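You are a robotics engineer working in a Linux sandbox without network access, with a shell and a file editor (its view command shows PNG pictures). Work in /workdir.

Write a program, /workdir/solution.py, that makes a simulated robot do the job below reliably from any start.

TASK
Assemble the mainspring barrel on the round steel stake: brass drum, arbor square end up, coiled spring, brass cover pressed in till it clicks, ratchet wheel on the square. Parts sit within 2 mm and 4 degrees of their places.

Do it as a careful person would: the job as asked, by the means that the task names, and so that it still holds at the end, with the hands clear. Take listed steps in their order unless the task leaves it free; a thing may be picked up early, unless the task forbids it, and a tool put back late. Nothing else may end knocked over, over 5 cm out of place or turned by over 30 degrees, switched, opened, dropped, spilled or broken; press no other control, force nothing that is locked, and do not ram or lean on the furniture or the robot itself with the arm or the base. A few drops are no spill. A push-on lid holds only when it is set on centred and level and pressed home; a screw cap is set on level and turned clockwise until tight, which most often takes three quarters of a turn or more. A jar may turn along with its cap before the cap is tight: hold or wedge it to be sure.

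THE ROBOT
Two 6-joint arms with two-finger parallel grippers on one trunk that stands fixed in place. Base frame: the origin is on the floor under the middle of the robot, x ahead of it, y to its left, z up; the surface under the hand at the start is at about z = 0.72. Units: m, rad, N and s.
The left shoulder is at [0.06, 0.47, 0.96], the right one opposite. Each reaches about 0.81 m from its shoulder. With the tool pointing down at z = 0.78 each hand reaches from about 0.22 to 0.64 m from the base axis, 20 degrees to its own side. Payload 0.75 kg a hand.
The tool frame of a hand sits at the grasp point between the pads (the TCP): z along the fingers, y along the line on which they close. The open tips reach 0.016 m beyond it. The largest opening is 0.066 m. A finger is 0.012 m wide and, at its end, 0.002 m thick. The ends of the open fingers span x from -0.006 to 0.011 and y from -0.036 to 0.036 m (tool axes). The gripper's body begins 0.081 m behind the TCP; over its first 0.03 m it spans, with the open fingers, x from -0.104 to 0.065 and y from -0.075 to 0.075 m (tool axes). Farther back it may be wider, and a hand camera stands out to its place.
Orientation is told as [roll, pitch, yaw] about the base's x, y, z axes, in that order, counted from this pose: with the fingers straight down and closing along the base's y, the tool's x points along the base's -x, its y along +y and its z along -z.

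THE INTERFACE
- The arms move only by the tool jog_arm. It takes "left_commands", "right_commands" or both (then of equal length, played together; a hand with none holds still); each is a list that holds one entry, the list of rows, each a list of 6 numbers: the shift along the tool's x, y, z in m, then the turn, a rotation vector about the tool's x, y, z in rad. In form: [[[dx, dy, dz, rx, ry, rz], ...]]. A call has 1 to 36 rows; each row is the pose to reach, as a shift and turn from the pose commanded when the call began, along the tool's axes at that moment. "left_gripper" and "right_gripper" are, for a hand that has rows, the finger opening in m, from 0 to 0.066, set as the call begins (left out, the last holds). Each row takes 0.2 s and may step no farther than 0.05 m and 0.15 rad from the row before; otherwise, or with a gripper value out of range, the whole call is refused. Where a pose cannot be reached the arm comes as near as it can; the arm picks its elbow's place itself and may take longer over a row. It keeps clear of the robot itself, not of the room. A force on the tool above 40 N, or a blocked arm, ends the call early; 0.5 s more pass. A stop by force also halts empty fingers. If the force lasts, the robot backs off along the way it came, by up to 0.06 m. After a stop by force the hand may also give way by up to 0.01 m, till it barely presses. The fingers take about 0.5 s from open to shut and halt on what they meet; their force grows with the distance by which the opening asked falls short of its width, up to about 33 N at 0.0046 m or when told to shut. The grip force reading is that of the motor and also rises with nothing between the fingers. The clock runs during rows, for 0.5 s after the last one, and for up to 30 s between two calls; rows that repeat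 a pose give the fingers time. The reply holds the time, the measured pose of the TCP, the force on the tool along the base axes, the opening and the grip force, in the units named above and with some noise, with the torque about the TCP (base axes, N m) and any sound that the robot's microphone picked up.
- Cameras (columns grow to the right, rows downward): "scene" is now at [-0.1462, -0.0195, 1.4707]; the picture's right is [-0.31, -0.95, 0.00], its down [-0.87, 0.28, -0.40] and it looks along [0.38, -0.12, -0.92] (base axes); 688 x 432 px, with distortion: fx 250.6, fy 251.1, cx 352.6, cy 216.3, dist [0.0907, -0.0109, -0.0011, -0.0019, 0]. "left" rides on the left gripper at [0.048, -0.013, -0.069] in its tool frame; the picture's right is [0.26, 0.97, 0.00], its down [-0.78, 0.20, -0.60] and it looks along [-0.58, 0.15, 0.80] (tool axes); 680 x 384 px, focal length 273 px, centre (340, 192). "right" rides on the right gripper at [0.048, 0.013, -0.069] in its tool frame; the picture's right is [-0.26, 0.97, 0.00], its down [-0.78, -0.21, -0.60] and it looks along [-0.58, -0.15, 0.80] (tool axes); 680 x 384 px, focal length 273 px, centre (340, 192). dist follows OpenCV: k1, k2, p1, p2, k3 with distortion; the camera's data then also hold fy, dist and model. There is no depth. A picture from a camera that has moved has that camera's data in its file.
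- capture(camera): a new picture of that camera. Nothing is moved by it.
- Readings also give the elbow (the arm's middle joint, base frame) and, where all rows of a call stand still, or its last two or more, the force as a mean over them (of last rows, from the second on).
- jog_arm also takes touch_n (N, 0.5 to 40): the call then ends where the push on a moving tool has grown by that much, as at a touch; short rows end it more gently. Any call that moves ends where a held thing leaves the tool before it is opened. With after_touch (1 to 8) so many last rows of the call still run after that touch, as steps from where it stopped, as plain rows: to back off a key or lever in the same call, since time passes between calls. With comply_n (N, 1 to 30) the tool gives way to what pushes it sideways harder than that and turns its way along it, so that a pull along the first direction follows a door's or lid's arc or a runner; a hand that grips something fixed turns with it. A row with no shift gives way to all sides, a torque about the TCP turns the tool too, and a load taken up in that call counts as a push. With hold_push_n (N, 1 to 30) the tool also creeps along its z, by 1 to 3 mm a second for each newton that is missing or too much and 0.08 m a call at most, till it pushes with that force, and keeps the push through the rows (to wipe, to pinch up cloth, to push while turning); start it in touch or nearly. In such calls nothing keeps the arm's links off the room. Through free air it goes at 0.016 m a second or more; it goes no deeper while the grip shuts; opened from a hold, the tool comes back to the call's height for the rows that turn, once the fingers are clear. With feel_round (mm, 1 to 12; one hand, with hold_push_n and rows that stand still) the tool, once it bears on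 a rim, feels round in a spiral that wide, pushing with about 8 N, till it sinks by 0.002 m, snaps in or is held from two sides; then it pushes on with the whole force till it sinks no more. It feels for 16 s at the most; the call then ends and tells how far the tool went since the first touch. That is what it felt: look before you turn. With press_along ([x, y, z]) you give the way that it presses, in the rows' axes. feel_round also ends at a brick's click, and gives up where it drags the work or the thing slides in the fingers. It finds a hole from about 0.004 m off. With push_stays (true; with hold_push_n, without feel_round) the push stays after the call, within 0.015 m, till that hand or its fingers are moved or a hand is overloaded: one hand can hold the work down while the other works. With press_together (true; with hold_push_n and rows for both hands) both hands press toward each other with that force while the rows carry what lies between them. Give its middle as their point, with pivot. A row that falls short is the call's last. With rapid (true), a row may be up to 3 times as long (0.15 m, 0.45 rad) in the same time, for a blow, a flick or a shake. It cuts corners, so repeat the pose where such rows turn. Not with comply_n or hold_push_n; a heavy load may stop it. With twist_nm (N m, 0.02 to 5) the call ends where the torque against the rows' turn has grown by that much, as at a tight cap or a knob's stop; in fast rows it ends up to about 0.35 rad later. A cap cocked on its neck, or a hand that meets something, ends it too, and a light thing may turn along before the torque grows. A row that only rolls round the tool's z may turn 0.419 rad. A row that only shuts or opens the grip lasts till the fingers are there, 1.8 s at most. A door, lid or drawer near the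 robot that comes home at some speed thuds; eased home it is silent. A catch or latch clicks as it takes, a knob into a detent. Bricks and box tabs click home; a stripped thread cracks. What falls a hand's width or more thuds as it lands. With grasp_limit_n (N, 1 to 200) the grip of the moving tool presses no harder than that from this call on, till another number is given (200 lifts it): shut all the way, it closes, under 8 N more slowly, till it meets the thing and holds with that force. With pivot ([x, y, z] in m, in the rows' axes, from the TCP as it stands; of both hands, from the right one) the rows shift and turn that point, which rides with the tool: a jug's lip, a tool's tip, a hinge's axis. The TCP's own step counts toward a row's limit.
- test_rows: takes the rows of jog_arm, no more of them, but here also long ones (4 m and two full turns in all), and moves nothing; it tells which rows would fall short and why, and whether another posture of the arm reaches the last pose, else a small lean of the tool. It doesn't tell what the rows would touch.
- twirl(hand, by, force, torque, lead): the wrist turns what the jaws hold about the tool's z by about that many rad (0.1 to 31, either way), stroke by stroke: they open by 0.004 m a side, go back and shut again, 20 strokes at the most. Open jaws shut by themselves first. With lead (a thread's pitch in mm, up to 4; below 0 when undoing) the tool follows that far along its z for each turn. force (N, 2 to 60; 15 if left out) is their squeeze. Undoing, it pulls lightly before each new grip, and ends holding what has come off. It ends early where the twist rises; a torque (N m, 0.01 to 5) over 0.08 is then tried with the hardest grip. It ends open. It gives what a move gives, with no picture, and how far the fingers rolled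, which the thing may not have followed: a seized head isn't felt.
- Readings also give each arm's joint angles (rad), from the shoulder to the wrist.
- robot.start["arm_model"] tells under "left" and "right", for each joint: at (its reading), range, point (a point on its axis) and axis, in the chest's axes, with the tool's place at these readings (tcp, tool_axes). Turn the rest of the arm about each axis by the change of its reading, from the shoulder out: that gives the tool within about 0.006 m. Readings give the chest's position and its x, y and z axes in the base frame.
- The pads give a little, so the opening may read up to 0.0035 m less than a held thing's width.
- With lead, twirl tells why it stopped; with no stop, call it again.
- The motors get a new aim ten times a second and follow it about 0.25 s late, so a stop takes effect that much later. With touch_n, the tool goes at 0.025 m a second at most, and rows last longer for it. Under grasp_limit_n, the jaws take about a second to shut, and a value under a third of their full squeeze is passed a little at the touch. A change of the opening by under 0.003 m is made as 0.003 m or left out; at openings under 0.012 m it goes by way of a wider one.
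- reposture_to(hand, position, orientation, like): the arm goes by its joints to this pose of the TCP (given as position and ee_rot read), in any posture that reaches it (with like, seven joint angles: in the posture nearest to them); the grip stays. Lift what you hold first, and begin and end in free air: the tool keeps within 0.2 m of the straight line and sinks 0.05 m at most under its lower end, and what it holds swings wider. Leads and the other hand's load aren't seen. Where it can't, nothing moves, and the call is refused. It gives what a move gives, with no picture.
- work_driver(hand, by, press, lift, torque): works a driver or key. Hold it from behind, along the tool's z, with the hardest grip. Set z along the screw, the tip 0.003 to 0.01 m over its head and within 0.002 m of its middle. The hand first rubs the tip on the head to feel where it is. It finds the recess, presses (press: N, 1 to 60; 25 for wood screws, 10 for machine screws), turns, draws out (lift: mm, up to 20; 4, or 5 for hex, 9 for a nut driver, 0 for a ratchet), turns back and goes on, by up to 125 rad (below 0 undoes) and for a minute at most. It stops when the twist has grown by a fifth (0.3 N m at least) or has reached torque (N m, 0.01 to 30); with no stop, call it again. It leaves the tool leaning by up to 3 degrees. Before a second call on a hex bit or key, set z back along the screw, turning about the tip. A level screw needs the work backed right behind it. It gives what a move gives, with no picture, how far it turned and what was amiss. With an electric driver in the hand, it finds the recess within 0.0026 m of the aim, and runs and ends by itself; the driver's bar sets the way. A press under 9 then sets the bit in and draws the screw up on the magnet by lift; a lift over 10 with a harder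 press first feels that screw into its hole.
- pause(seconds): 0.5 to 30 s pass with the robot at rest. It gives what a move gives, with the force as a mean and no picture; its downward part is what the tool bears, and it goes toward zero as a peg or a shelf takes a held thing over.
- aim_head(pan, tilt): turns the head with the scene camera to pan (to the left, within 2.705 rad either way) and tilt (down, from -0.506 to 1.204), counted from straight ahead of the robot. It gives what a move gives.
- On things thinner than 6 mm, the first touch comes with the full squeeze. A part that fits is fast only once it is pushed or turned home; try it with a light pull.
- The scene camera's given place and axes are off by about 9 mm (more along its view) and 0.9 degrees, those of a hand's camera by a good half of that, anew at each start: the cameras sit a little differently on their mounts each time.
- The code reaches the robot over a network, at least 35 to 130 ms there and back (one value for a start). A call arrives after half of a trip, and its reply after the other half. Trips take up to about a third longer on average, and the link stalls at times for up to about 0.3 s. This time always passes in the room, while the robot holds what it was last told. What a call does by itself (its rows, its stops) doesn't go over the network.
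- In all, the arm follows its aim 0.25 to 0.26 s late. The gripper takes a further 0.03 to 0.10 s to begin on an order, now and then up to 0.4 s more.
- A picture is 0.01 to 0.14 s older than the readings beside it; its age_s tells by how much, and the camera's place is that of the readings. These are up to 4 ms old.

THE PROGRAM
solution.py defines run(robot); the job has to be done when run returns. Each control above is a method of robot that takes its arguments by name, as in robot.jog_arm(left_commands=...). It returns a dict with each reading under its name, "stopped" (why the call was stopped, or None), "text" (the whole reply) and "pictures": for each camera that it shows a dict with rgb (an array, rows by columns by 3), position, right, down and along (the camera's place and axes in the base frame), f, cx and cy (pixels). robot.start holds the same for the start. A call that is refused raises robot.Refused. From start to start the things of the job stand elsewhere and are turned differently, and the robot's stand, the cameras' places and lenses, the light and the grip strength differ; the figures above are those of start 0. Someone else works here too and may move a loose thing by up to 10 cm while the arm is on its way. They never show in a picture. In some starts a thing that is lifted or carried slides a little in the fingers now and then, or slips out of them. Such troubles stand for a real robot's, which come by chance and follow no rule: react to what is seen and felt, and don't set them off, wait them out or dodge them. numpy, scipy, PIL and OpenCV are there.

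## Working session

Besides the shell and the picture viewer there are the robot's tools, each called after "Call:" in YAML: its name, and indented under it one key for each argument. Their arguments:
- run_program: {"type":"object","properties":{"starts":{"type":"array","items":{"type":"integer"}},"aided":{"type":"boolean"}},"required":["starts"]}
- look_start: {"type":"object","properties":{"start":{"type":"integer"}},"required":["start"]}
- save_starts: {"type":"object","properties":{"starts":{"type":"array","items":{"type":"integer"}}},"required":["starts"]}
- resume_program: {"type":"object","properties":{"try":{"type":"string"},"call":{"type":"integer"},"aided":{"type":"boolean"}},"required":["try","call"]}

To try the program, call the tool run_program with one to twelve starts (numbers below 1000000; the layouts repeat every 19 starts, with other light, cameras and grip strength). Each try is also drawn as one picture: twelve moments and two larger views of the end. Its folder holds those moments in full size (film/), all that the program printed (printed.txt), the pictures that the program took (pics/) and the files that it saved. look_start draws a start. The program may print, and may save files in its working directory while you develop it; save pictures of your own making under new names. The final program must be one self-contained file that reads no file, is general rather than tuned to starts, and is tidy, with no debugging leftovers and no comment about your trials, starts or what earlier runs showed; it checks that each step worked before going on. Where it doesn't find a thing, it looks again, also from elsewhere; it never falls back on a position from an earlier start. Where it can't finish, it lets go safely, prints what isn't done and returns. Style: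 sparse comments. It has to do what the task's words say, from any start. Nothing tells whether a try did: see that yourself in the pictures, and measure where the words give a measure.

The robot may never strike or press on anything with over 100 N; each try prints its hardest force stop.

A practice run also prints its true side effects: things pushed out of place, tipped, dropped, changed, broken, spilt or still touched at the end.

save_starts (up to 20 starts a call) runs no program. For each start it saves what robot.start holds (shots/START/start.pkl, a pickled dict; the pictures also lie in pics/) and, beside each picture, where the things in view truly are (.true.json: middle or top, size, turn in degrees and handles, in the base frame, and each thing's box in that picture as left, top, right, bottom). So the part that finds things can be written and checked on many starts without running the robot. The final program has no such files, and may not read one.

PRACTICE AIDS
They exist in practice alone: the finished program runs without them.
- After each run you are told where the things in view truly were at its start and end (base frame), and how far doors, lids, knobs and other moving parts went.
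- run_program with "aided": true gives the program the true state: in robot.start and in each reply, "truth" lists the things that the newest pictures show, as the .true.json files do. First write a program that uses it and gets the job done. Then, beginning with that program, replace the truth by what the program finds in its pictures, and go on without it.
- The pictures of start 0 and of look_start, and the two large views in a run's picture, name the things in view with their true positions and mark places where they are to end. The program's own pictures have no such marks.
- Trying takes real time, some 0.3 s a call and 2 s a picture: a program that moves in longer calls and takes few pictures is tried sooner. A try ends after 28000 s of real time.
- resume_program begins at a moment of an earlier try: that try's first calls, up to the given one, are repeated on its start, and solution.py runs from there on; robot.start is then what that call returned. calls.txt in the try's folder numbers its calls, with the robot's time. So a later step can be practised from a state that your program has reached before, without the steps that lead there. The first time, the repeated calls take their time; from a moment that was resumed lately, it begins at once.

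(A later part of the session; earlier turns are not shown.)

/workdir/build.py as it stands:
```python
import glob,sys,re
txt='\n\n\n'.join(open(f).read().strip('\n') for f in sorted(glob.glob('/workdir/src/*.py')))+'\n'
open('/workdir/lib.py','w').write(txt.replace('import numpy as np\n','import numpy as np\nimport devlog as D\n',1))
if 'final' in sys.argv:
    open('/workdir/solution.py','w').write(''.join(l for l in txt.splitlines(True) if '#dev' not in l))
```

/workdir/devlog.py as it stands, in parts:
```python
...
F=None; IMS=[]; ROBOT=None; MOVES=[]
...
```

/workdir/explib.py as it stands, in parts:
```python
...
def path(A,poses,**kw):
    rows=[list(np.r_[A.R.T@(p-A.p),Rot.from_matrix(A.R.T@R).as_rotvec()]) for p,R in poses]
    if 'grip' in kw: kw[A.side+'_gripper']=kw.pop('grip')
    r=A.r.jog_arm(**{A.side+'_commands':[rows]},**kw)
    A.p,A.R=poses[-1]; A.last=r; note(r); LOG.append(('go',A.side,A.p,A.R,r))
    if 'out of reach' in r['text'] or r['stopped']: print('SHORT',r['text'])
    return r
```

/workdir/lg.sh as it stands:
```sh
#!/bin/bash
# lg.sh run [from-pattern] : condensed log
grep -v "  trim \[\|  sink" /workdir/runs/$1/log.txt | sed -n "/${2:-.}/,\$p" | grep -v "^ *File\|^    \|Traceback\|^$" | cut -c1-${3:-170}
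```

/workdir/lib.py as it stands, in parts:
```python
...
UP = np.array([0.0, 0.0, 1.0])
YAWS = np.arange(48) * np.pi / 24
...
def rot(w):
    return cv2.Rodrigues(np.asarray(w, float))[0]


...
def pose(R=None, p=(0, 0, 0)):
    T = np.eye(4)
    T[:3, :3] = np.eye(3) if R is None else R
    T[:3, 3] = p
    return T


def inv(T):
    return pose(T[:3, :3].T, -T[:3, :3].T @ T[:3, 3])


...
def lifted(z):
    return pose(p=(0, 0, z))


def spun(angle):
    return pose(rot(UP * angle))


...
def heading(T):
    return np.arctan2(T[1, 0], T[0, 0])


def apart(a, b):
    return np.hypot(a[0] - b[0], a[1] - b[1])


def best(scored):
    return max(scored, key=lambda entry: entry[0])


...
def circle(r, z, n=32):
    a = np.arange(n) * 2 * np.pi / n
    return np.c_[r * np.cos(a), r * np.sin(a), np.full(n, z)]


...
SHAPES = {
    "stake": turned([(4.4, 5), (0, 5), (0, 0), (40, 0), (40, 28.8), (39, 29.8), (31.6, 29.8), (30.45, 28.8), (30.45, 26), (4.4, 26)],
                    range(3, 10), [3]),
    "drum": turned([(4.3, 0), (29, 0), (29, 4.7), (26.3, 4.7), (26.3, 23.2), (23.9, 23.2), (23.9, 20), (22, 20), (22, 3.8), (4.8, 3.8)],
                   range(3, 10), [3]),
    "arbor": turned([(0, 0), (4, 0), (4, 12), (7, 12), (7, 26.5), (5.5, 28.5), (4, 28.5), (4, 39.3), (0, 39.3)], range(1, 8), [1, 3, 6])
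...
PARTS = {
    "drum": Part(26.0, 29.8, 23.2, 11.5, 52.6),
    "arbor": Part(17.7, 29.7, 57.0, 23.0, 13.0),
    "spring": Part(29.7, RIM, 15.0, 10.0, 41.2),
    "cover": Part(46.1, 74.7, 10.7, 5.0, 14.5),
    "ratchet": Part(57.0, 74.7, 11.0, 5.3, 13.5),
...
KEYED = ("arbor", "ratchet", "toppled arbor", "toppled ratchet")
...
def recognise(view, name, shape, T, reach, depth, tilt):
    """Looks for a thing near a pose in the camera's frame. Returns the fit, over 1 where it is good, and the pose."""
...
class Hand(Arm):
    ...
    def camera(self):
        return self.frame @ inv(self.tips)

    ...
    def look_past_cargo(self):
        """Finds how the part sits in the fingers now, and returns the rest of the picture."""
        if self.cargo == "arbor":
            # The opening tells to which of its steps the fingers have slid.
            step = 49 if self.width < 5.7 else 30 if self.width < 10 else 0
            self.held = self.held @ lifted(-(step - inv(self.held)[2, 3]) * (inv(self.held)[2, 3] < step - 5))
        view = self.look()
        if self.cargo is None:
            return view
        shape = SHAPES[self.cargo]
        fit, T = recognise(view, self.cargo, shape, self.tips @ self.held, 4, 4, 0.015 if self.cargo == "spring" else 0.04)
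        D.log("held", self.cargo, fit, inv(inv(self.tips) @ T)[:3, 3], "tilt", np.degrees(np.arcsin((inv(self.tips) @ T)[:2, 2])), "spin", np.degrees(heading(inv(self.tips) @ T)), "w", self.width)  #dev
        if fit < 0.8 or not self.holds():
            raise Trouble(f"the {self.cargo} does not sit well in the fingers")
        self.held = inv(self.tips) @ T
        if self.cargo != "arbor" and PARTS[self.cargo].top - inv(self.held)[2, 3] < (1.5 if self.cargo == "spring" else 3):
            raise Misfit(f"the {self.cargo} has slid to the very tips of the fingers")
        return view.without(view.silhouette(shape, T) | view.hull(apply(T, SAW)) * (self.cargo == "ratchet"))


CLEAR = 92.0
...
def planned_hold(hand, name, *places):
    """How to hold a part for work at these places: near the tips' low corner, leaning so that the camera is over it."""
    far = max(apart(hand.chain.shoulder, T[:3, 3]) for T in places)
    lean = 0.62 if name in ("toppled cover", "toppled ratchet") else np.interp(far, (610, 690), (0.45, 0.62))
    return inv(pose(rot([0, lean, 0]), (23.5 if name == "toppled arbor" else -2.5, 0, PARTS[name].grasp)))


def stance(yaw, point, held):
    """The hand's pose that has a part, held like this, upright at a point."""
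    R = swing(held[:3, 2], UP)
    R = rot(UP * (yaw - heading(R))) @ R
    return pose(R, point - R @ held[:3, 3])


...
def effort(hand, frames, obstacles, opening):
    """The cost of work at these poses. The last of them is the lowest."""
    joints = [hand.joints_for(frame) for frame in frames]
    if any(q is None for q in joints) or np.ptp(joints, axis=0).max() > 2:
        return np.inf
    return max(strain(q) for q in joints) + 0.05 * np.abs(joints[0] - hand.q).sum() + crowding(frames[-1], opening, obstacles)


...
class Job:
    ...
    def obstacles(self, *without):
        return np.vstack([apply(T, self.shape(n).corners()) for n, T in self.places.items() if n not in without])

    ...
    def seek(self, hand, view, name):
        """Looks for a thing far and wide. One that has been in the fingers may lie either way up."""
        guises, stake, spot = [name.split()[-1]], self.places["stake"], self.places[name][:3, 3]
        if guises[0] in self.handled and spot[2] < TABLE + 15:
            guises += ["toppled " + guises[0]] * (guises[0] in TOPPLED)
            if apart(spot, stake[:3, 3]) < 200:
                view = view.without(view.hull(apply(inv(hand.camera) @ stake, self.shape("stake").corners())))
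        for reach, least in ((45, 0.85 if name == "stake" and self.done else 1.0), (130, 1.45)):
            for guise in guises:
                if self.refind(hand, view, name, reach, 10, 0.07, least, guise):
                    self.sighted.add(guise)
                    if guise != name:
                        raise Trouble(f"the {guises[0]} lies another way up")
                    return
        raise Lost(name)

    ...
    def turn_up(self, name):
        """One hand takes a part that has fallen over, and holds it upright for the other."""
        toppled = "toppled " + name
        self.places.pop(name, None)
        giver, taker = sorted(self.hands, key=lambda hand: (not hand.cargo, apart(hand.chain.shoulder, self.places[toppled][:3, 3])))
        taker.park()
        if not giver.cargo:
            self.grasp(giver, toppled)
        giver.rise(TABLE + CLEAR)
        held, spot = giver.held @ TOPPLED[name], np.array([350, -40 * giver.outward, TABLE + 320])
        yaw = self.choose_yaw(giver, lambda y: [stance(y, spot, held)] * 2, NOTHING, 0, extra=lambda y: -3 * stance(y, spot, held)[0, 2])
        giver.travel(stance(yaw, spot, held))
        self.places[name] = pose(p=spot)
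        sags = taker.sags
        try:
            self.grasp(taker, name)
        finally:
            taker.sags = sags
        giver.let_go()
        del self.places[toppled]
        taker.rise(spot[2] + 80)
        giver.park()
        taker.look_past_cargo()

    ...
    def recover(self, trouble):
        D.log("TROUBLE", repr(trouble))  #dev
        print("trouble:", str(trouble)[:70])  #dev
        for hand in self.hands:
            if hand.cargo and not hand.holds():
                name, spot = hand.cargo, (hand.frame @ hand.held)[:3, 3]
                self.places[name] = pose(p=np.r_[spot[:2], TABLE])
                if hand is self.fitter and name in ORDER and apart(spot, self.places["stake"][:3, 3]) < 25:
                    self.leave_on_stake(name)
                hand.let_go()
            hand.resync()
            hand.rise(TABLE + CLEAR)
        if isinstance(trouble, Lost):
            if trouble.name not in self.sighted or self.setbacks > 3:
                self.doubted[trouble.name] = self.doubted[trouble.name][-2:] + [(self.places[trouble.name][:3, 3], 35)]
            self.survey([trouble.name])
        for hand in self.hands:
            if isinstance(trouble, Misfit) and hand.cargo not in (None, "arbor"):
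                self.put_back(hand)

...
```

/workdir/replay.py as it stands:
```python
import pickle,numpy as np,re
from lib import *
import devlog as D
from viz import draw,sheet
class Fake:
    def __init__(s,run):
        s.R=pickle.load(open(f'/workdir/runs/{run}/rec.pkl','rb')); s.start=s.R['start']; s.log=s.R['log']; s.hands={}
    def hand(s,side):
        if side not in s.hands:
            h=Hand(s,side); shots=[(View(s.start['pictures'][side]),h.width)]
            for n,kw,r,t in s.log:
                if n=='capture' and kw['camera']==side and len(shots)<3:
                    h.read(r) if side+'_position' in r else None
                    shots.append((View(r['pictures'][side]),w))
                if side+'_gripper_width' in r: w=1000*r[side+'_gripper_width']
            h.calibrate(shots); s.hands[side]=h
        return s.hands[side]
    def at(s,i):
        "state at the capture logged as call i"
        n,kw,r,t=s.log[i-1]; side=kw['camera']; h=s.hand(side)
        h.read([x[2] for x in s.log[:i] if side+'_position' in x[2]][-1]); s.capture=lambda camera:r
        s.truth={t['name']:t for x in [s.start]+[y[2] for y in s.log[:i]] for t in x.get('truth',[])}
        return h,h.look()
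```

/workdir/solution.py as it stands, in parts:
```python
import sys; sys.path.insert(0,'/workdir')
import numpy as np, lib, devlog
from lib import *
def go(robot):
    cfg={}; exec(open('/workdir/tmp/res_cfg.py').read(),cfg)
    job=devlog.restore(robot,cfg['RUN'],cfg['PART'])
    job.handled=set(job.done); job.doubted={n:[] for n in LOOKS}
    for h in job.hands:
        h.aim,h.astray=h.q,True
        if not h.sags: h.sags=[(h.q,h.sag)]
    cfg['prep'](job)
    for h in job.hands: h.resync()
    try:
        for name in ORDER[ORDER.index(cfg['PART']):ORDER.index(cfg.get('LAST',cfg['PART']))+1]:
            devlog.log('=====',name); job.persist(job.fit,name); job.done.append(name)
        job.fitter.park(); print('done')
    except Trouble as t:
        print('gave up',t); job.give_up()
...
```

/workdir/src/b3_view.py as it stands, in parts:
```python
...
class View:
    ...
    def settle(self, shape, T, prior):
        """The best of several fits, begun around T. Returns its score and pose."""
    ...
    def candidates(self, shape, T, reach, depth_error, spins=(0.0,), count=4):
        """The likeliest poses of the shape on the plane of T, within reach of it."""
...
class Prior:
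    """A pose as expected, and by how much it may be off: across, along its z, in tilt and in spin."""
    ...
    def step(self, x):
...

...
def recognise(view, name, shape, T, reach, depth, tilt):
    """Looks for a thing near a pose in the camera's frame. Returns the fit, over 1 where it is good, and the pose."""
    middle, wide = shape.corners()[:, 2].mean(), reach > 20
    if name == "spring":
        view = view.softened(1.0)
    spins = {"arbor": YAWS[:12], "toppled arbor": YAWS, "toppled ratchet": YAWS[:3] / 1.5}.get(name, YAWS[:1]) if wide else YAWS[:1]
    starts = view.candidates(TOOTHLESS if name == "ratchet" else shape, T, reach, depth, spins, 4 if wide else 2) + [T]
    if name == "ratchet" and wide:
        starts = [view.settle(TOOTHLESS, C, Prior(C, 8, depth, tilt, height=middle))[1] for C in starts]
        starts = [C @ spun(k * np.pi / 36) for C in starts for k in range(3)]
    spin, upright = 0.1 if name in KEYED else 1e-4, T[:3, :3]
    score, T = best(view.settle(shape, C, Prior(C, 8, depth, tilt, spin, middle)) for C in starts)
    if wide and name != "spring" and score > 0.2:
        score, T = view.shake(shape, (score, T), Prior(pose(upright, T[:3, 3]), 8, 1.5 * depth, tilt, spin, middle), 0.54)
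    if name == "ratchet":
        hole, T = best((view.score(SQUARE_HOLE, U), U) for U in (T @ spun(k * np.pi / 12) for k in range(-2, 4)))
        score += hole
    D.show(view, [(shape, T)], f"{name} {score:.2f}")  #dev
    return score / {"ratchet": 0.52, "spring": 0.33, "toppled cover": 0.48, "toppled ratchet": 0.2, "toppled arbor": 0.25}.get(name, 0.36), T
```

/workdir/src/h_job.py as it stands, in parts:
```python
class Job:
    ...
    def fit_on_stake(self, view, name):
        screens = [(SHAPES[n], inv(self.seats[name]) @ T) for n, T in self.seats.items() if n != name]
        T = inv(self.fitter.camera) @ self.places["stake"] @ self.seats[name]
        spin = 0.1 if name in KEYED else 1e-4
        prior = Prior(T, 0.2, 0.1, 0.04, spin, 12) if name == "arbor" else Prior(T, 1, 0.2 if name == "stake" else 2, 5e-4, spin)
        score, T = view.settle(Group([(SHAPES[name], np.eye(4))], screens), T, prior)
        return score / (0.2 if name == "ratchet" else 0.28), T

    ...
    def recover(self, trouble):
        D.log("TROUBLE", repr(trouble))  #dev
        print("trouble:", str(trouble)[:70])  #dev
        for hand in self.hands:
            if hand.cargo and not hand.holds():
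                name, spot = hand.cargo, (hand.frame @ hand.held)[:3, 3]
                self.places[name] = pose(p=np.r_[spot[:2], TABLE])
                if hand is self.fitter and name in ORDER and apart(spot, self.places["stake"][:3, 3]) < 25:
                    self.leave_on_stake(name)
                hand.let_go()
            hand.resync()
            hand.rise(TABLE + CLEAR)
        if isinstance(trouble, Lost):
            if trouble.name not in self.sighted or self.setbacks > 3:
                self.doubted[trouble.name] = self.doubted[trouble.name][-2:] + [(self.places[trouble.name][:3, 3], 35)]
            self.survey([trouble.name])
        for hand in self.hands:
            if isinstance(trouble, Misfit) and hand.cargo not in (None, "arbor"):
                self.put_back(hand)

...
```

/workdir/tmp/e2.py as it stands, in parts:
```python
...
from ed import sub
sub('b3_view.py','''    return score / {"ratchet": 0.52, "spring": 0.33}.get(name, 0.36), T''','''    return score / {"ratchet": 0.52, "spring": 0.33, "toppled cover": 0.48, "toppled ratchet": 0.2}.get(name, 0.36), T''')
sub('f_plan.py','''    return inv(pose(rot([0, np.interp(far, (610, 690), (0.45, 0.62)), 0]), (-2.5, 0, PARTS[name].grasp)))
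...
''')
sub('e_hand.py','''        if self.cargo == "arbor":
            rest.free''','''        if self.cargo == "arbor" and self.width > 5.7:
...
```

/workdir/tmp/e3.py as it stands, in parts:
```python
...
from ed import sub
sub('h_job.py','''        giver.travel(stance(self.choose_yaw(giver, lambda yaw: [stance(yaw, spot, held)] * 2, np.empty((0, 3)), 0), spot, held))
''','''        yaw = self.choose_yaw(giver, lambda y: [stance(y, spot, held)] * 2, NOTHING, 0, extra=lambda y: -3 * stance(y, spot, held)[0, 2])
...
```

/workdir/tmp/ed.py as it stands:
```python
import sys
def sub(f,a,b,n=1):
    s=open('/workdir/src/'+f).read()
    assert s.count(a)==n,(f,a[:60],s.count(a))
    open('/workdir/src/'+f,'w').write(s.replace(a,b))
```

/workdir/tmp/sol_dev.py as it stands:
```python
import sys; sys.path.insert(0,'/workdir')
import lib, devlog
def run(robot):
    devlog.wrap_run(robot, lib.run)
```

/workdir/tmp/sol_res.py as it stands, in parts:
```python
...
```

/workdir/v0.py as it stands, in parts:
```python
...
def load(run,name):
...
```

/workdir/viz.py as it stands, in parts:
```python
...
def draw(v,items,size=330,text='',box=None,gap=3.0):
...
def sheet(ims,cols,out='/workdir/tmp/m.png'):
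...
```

View /workdir/tmp/m.png

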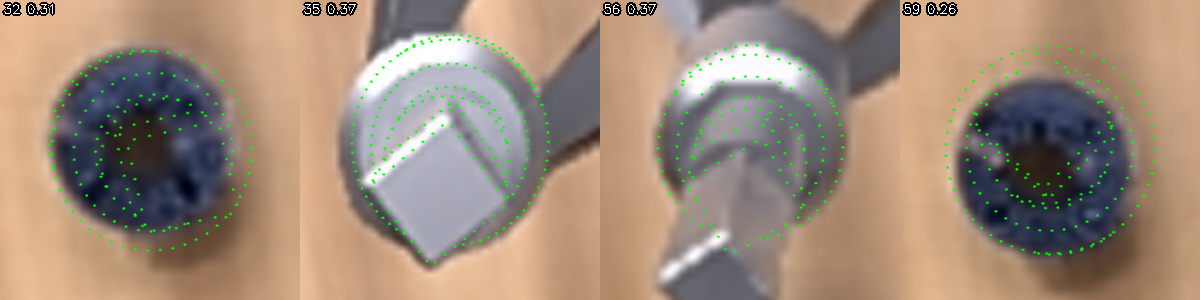

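```bash
cd /workdir && cat > tmp/t7.py <<'E'
import sys,time; sys.path.insert(0,'/workdir')
from replay import *
R=pickle.load(open('runs/031_start96/rec.pkl','rb')); F=Fake('027_start96'); F.hand('right'); F.log=R['log']
ims=[]; S=SHAPES['arbor']
for c in (32,35,44,47,56,59,68,77):
    h,v=F.at(c); P=inv(h.camera)@pose(p=(350,-40,1040)); t=time.time()
    fit,T=recognise(v,'arbor',S,P,20.5,10,0.1); W=h.camera@T
    print(c,round(fit,2),W[:3,3].round(),np.degrees(W[:2,2]).round(1),round(T[2,3]),round(time.time()-t,1))
    ims.append(draw(v,[(S,T)],240,f'{c} {fit:.2f}',gap=1.5))
sheet(ims,4)
E
python3 tmp/t7.py
```

```text
32 1.08 [ 345.  -74. 1028.] [4.  7.4] 200 1.1
35 1.43 [ 350.  -41. 1052.] [ 9.6 -4.4] 128 1.6
44 1.02 [ 345.  -76. 1027.] [3.4 7. ] 201 1.1
47 1.43 [ 347.  -41. 1052.] [  0.8 -11.1] 130 1.5
56 1.01 [ 344.  -47. 1046.] [5.4 0.1] 178 1.1
59 1.06 [ 353.  -78. 1017.] [3.  8.4] 193 1.3
68 1.03 [ 345.  -75. 1025.] [2.8 7.6] 202 1.2
77 0.98 [ 346.  -56. 1041.] [8.  4.1] 184 1.1
```

View /workdir/tmp/m.png

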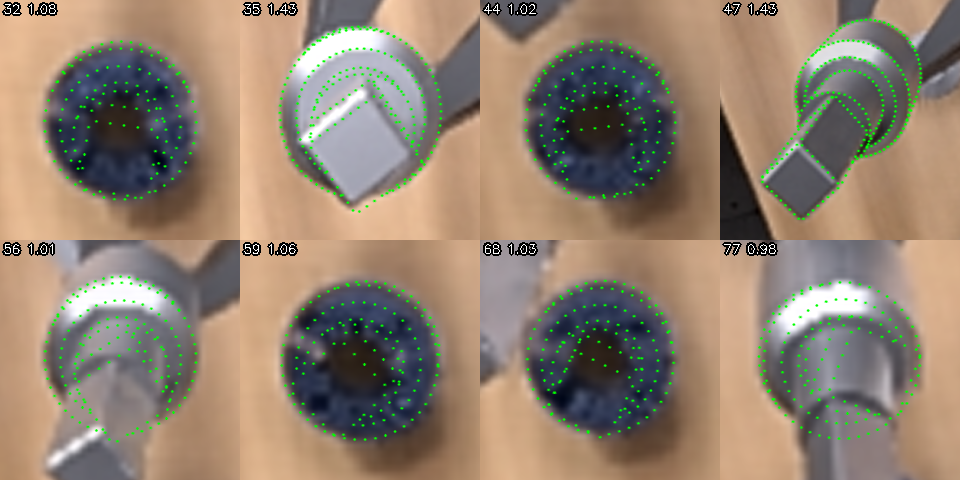

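```bash
cd /workdir && cat > tmp/e4.py <<'E'
import sys; sys.path.insert(0,'tmp')
from ed import sub
sub('b3_view.py','''    if name == "ratchet" and wide:
''','''    if shape is SHAPES["arbor"] and wide:
        for way in circle(0.15, 0, 6):
            starts += view.candidates(shape, T @ Prior(T, 1, 1, 1, height=middle).step(np.r_[0, 0, 0, way]), reach, depth, spins[::2], 2)
    if name == "ratchet" and wide:
''')
sub('b3_view.py','''    spin, upright = 0.1 if name in KEYED else 1e-4, T[:3, :3]
    score, T = best(view.settle(shape, C, Prior(C, 8, depth, tilt, spin, middle)) for C in starts)
''','''    spin = 0.1 if name in KEYED else 1e-4
    score, T, start = best((*view.settle(shape, C, Prior(C, 8, depth, tilt, spin, middle)), C) for C in starts)
''')
sub('b3_view.py','Prior(pose(upright, T[:3, 3])','Prior(pose(start[:3, :3], T[:3, 3])')
sub('h_job.py','''        if isinstance(trouble, Lost):
''','''        if isinstance(trouble, Lost) and "toppled " + trouble.name not in self.places:
''')
E
python3 tmp/e4.py; python3 build.py; sed -i 's/20.5,10,0.1)/45,10,0.07)/' tmp/t7.py; python3 tmp/t7.py
```

```text
32 1.25 [ 350.  -41. 1050.] [ 8.3 -2.7] 172 5.5
35 1.44 [ 350.  -41. 1052.] [ 9.5 -4.3] 129 8.5
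44 1.21 [ 347.  -41. 1049.] [  0.4 -11.1] 173 5.2
47 1.47 [ 347.  -41. 1052.] [  0.8 -11.1] 130 8.8
56 1.28 [ 347.  -42. 1048.] [ -0.6 -10.8] 174 5.0
59 1.33 [ 347.  -41. 1050.] [ -0.2 -11.5] 155 7.1
68 1.04 [ 345.  -75. 1025.] [2.8 7.7] 202 5.4
77 1.0 [ 346.  -56. 1041.] [8.  3.8] 184 5.1
```

Call:
resume_program:
  try: "027_start96"
  call: 134
  aided: true

```text
start 96: the program ran to its end; ended at 445 s after 117 calls; force stops 0; side effects: none; picture: runs/032_start96/film.png
truly, at the start (base frame, m): toothed barrel drum middle [0.397, 0.131, 0.731], turned 168.0 degrees; barrel arbor middle [0.456, 0.241, 0.758], turned -87.0 degrees; coiled mainspring middle [0.334, -0.146, 0.727], turned -38.0 degrees; ratchet wheel middle [0.33, -0.043, 0.726], turned -90.0 degrees; barrel cover middle [0.494, -0.094, 0.725], turned 62.0 degrees; arbor block middle [0.456, 0.241, 0.731], turned -87.0 degrees; round steel stake middle [0.42, 0.0, 0.735], turned -90.0 degrees; solder reel middle [0.545, 0.105, 0.732], turned 90.0 degrees; steel parts tray middle [0.56, 0.225, 0.729], turned 92.0 degrees; socket switch middle [0.578, -0.016, 0.751], turned to -12.0 degrees (shut -12.0, open 12.0); soldering iron rest middle [0.67, 0.13, 0.736], turned 90.0 degrees
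truly, at the end (base frame, m): toothed barrel drum middle [0.421, -0.001, 0.757], turned 131.0 degrees; barrel arbor middle [0.421, -0.001, 0.766], turned -28.0 degrees; coiled mainspring middle [0.334, -0.146, 0.727], turned -38.0 degrees; ratchet wheel middle [0.33, -0.043, 0.726], turned -90.0 degrees; barrel cover middle [0.494, -0.094, 0.725], turned 62.0 degrees; tub lid middle [0.538, -0.725, 0.756], turned 90.0 degrees; black screw tub middle [0.538, -0.725, 0.739], turned 90.0 degrees; arbor block middle [0.456, 0.241, 0.731], turned -87.0 degrees; steel parts tray middle [0.56, 0.225, 0.729], turned 92.0 degrees
truly, parts that move: socket switch turns from -12 (shut) to 12 (open) degrees: -12 at the start, -12 to -12 on the way, -12 at the end
trouble: the arbor lies another way up
done
```

```bash
cd /workdir && ./lg.sh 032_start96 . 150 | tail -n +13 | head -50
```

```text
 24 refind toppled arbor 1.55 False d [-2.5 0.4 10.3] sag [0.7 -1.2 -1.6] at [427.3 118.7 720.6]
 32 grasp miss [-0.4 1.6 0.2]
 34 gripped 6.60 [22.1 4.4 3.7] 32.90
 37 yaw left 3.67 cost 3.14 [0.7 1.0 1.0 2.0 1.8 1.4]
 40 yaw right 4.84 cost 1.54 [0.8 0.3 1.1 0.3 1.4 2.3]
 42 refind arbor 1.31 False d [8.9 -8.3 10.4] sag [5.3 -7.4 2.6] at [358.9 -48.3 1050.4]
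 43 yaw right 4.84 cost 0.13 [0.7 0.3 1.1 0.5 1.4 2.2]
 45 refind arbor 1.29 False d [-0.6 1.8 1.9] sag [4.5 -7.6 2.1] at [358.4 -46.5 1052.3]
 47 refind arbor 1.48 False d [-1.2 3.8 -0.2] sag [4.4 -7.8 2.0] at [357.1 -42.7 1052.0]
 52 grasp miss [0.7 -0.4 -1.3]
 54 gripped 12.30 [0.5 1.0 20.9] 32.90
 55 opened -0.20
 59 held arbor 1.53 [0.3 0.3 22.3] tilt [-25.0 -0.2] spin 111.98 w 12.30
 59 spot [360.0 80.0 720.0]
 60 yaw right 4.84 cost -0.77 [0.9 1.0 1.1 0.7 0.8 2.0]
 71 opened 0.20
 76 yaw left 0.92 cost 0.20 [0.7 0.8 1.5 0.6 0.9 1.3]
 78 refind arbor 1.01 False d [-6.6 9.1 -11.1] sag [0.6 1.0 -1.7] at [354.4 92.0 713.9]
 79 yaw left 0.92 cost -0.99 [0.7 0.7 1.6 0.6 0.9 1.3]
 81 refind arbor 1.21 False d [-0.2 -1.2 0.8] sag [0.2 1.2 -1.8] at [354.1 90.7 714.8]
 83 refind arbor 1.30 False d [0.0 -0.0 1.7] sag [0.0 1.5 -1.9] at [354.2 90.7 716.5]
 86 grasp miss [1.6 -0.4 0.3]
 88 gripped 12.30 [-1.0 0.5 23.6] 33.20
 91 held arbor 1.33 [-0.5 0.6 24.8] tilt [-25.8 -0.6] spin 70.73 w 12.30
 92 yaw left 3.01 cost -0.75 [1.0 0.9 1.1 -0.4 0.9 -1.9]
 95 held arbor 1.30 [-0.6 0.5 24.0] tilt [-25.0 -1.5] spin 68.92 w 12.30
 95 refind stake 1.49 False d [-0.9 -0.0 0.2] sag [1.3 -0.0 -1.3] at [420.5 -4.3 721.5]
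 95   seat drum 1.96 [0.4 -0.3 26.0] tilt [-0.0 0.0] spin -37.02 (array([421.,  -1., 757.]), 0, 131.0)
 98 held arbor 1.17 [-0.6 0.5 23.9] tilt [-25.0 -1.3] spin 67.71 w 12.30
 98 refind stake 1.77 False d [-0.1 1.3 -1.3] sag [1.3 -0.0 -1.3] at [420.3 -2.9 720.1]
105 down [-0.3 -0.7 22.8] lag [3.7 6.0 5.3 2.6 5.5 -0.4] [-0.3, 0.1, 2.6]
110 end [0.2 -1.0 16.6] lag [2.9 1.5 3.4 4.9 8.7 -3.9] [-6.3, 8.6, 7.7]
112 opened 0.20
116 refind stake 1.53 False d [-0.4 -0.3 -0.0] sag [1.1 -0.7 -1.4] at [419.8 -3.2 720.1]
116   seat drum 2.09 [0.3 -0.2 26.1] tilt [-0.0 -0.0] spin -37.02 (array([421.,  -1., 757.]), 0, 131.0)
116   seat arbor 1.97 [-0.0 -0.0 17.7] tilt [0.2 0.3] spin -115.53 (array([421.,  -1., 766.]), 0, -28.0)
117 real 157.22
```

```bash
cd /workdir && cat > tmp/e5.py <<'E'
import sys; sys.path.insert(0,'tmp')
from ed import sub
sub('e_hand.py','''            step = 49 if self.width < 5.7 else 30 if self.width < 10 else 0
            self.held = self.held @ lifted(-(step - inv(self.held)[2, 3]) * (inv(self.held)[2, 3] < step - 5))
''','''            slid = (49 if self.width < 5.7 else 30 if self.width < 10 else 0) - inv(self.held)[2, 3]
            if slid > 5:
                self.held = self.held @ lifted(-slid) @ spun(-heading(self.held) * (self.width < 5.7))
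''')
sub('e_hand.py','''        if self.cargo != "arbor" and PARTS[self.cargo].top - inv(self.held)[2, 3] < (1.5 if self.cargo == "spring" else 3):
''','''        if PARTS[self.cargo].top - inv(self.held)[2, 3] < {"spring": 1.5, "arbor": 17}.get(self.cargo, 3):
''')
sub('h_job.py','''            if isinstance(trouble, Misfit) and hand.cargo not in (None, "arbor"):
''','''            if hand.cargo and (isinstance(trouble, Misfit) or self.setbacks % 4 == 0):
''')
sub('h_job.py','''        for reach, least in ((45, 0.85 if name == "stake" and self.done else 1.0), (130, 1.45)):
''','''        faint = name == "stake" and self.done or name == "arbor" and name in self.handled
        for reach, least in ((45, 0.85 if faint else 1.0), (130, 1.45)):
''')
sub('h_job.py','''        giver, taker = sorted(self.hands, key=lambda hand: (not hand.cargo, apart(hand.chain.shoulder, self.places[toppled][:3, 3])))
''','''        place = self.places[toppled]

        def unfitness(hand):
            hold, yaws = planned_hold(hand, toppled, place), [heading(place)] if name == "arbor" else YAWS[::2]
            cost = min(effort(hand, [stance(y, place[:3, 3] + UP * z, hold) for z in (CLEAR, 0)], self.obstacles(toppled), 66) for y in yaws)
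            return not hand.cargo, cost + 2 * (hand is self.fitter), apart(hand.chain.shoulder, place[:3, 3])

        giver, taker = sorted(self.hands, key=unfitness)
''')
E
python3 tmp/e5.py; python3 build.py; cat > tmp/res_cfg.py <<'E'
from lib import *
RUN,PART='027_start96','arbor'
def prep(job):
    job.handled.add('arbor'); job.places['block']=pose(rot([0,0,np.radians(-87)]),(456.7,238,720.7)); job.places['arbor']=job.places['block']@lifted(10)
    h=job.fitter; h.cargo='arbor'; h.held=inv(pose(rot([0,0.45,0]),(-2.3,0,23.8)))@spun(1.1); job.footprints+=[np.array([456.7,238])]
E
python3 -c "import solution"
```

```text
(no output)
```

Call:
resume_program:
  try: "027_start96"
  call: 94
  aided: true

```text
start 96: the program ran to its end; ended at 234 s after 61 calls; force stops 0; side effects: none; picture: runs/033_start96/film.png
truly, at the start (base frame, m): toothed barrel drum middle [0.397, 0.131, 0.731], turned 168.0 degrees; barrel arbor middle [0.456, 0.241, 0.758], turned -87.0 degrees; coiled mainspring middle [0.334, -0.146, 0.727], turned -38.0 degrees; ratchet wheel middle [0.33, -0.043, 0.726], turned -90.0 degrees; barrel cover middle [0.494, -0.094, 0.725], turned 62.0 degrees; arbor block middle [0.456, 0.241, 0.731], turned -87.0 degrees; round steel stake middle [0.42, 0.0, 0.735], turned -90.0 degrees; solder reel middle [0.545, 0.105, 0.732], turned 90.0 degrees; steel parts tray middle [0.56, 0.225, 0.729], turned 92.0 degrees; socket switch middle [0.578, -0.016, 0.751], turned to -12.0 degrees (shut -12.0, open 12.0); soldering iron rest middle [0.67, 0.13, 0.736], turned 90.0 degrees
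truly, at the end (base frame, m): toothed barrel drum middle [0.421, -0.001, 0.757], turned 131.0 degrees; barrel arbor middle [0.421, -0.001, 0.766], turned 159.0 degrees; coiled mainspring middle [0.334, -0.146, 0.727], turned -38.0 degrees; ratchet wheel middle [0.33, -0.043, 0.726], turned -90.0 degrees; barrel cover middle [0.494, -0.094, 0.725], turned 62.0 degrees; tub lid middle [0.538, -0.725, 0.756], turned 90.0 degrees; black screw tub middle [0.538, -0.725, 0.739], turned 90.0 degrees; arbor block middle [0.456, 0.241, 0.731], turned -87.0 degrees; steel parts tray middle [0.56, 0.225, 0.729], turned 92.0 degrees
truly, parts that move: socket switch turns from -12 (shut) to 12 (open) degrees: -12 at the start, -12 to -12 on the way, -12 at the end; lighter button slides from 0 (shut) to 4 (open) mm: -0 at the start, -0 to -0 on the way, -0 at the end
trouble: the arbor has slid to the very tips of the fingers
done
```

```bash
cd /workdir && ./lg.sh 033_start96 . 150 | head -40
```

```text
  3 ===== arbor
  4 yaw left 3.01 cost -0.93 [1.0 0.9 1.1 -0.5 0.9 -1.9]
  6 held arbor 1.75 [-3.9 0.3 49.5] tilt [-26.5 -0.1] spin 4.92 w 4.40
  6 TROUBLE Misfit('the arbor has slid to the very tips of the fingers')
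  8 spot [460.0 120.0 720.0]
  9 yaw left 3.01 cost -0.39 [0.8 0.7 1.6 -0.6 0.6 -2.0]
 22 opened 0.40
 25 yaw left 3.27 cost 0.24 [0.9 0.8 1.5 -0.6 0.7 -1.7]
 27 refind arbor 1.33 False d [-1.7 0.6 -3.7] sag [0.1 -1.6 -1.8] at [460.5 119.0 718.5]
 28 yaw left 3.27 cost -0.60 [0.9 0.8 1.5 -0.7 0.7 -1.6]
 30 refind arbor 1.56 False d [0.3 -1.1 2.0] sag [0.1 -1.6 -1.9] at [460.8 117.9 720.4]
 32 refind arbor 1.69 False d [0.5 -0.6 -0.8] sag [0.6 -0.3 -1.6] at [461.3 117.3 719.6]
 34 grasp miss [-0.8 -0.2 0.9]
 36 gripped 12.30 [-0.9 3.7 24.3] 33.20
 39 held arbor 1.55 [-1.1 3.4 24.8] tilt [-26.2 0.1] spin 76.81 w 12.30
 40 yaw left 3.01 cost -0.99 [1.0 0.9 1.2 -0.5 0.8 -1.9]
 42 held arbor 1.36 [-1.0 3.4 24.7] tilt [-25.5 -0.1] spin 77.59 w 12.30
 42 refind stake 1.52 False d [-0.8 0.3 0.1] sag [1.2 0.0 -1.3] at [420.5 -4.0 721.4]
 42   seat drum 2.01 [0.2 -0.3 26.2] tilt [-0.0 0.0] spin -36.98 (array([421.,  -1., 757.]), 0, 131.0)
 45 held arbor 1.23 [-1.0 3.3 24.6] tilt [-25.6 -0.1] spin 77.55 w 12.30
 45 refind stake 1.62 False d [-0.3 0.9 -1.3] sag [1.2 0.1 -1.3] at [420.2 -3.0 720.0]
 50 down [-0.5 0.4 20.9] lag [2.4 7.3 1.2 0.0 2.3 7.1] [1.7, -3.5, 1.7]
 54 end [0.8 -0.4 16.6] lag [2.6 -0.1 5.2 -3.8 4.4 -2.0] [-3.4, 1.1, 12.8]
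 56 opened 0.20
 60 refind stake 1.53 False d [-0.0 0.7 0.0] sag [0.6 -0.6 -1.6] at [420.1 -2.2 720.0]
 60   seat drum 2.08 [0.2 0.1 26.1] tilt [-0.0 -0.0] spin -36.99 (array([421.,  -1., 757.]), 0, 131.0)
 60   seat arbor 1.77 [-0.1 0.3 17.7] tilt [-0.1 -0.3] spin -109.18 (array([421.,  -1., 766.]), 0, 159.0)
 61 real 100.56
```

```bash
cd /workdir
cp tmp/sol_dev.py solution.py; python3 -c "import solution; print('ok')"
```

```text
ok
```

```bash
cd /workdir; ls; wc -l src/*.py; cat tmp/sol_dev.py; python3 -c "import solution; print('ok')"
```

```text
__pycache__
build.py
chk.py
crop.py
data.py
dev.py
devlog.py
dims.py
exp.py
explib.py
ins.py
layouts.txt
lg.sh
lib.py
m2.py
meas.py
models.py
mont.py
moved.py
mv.py
outs.py
pics
plot.py
replay.py
runs
scenes.py
shots
slides.py
solution.py
src
start0
surv.py
tmp
tsurv.py
twide.py
v0.py
viz.py
zoom.py
  109 src/a_base.py
   93 src/b1_shape.py
   69 src/b2_parts.py
  242 src/b3_view.py
   65 src/c_kin.py
  199 src/d_arm.py
  109 src/e_hand.py
   38 src/f_plan.py
   70 src/g_survey.py
  466 src/h_job.py
    9 src/z_run.py
 1469 total
import sys; sys.path.insert(0,'/workdir')
import lib, devlog
def run(robot):
    devlog.wrap_run(robot, lib.run)
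ok
```

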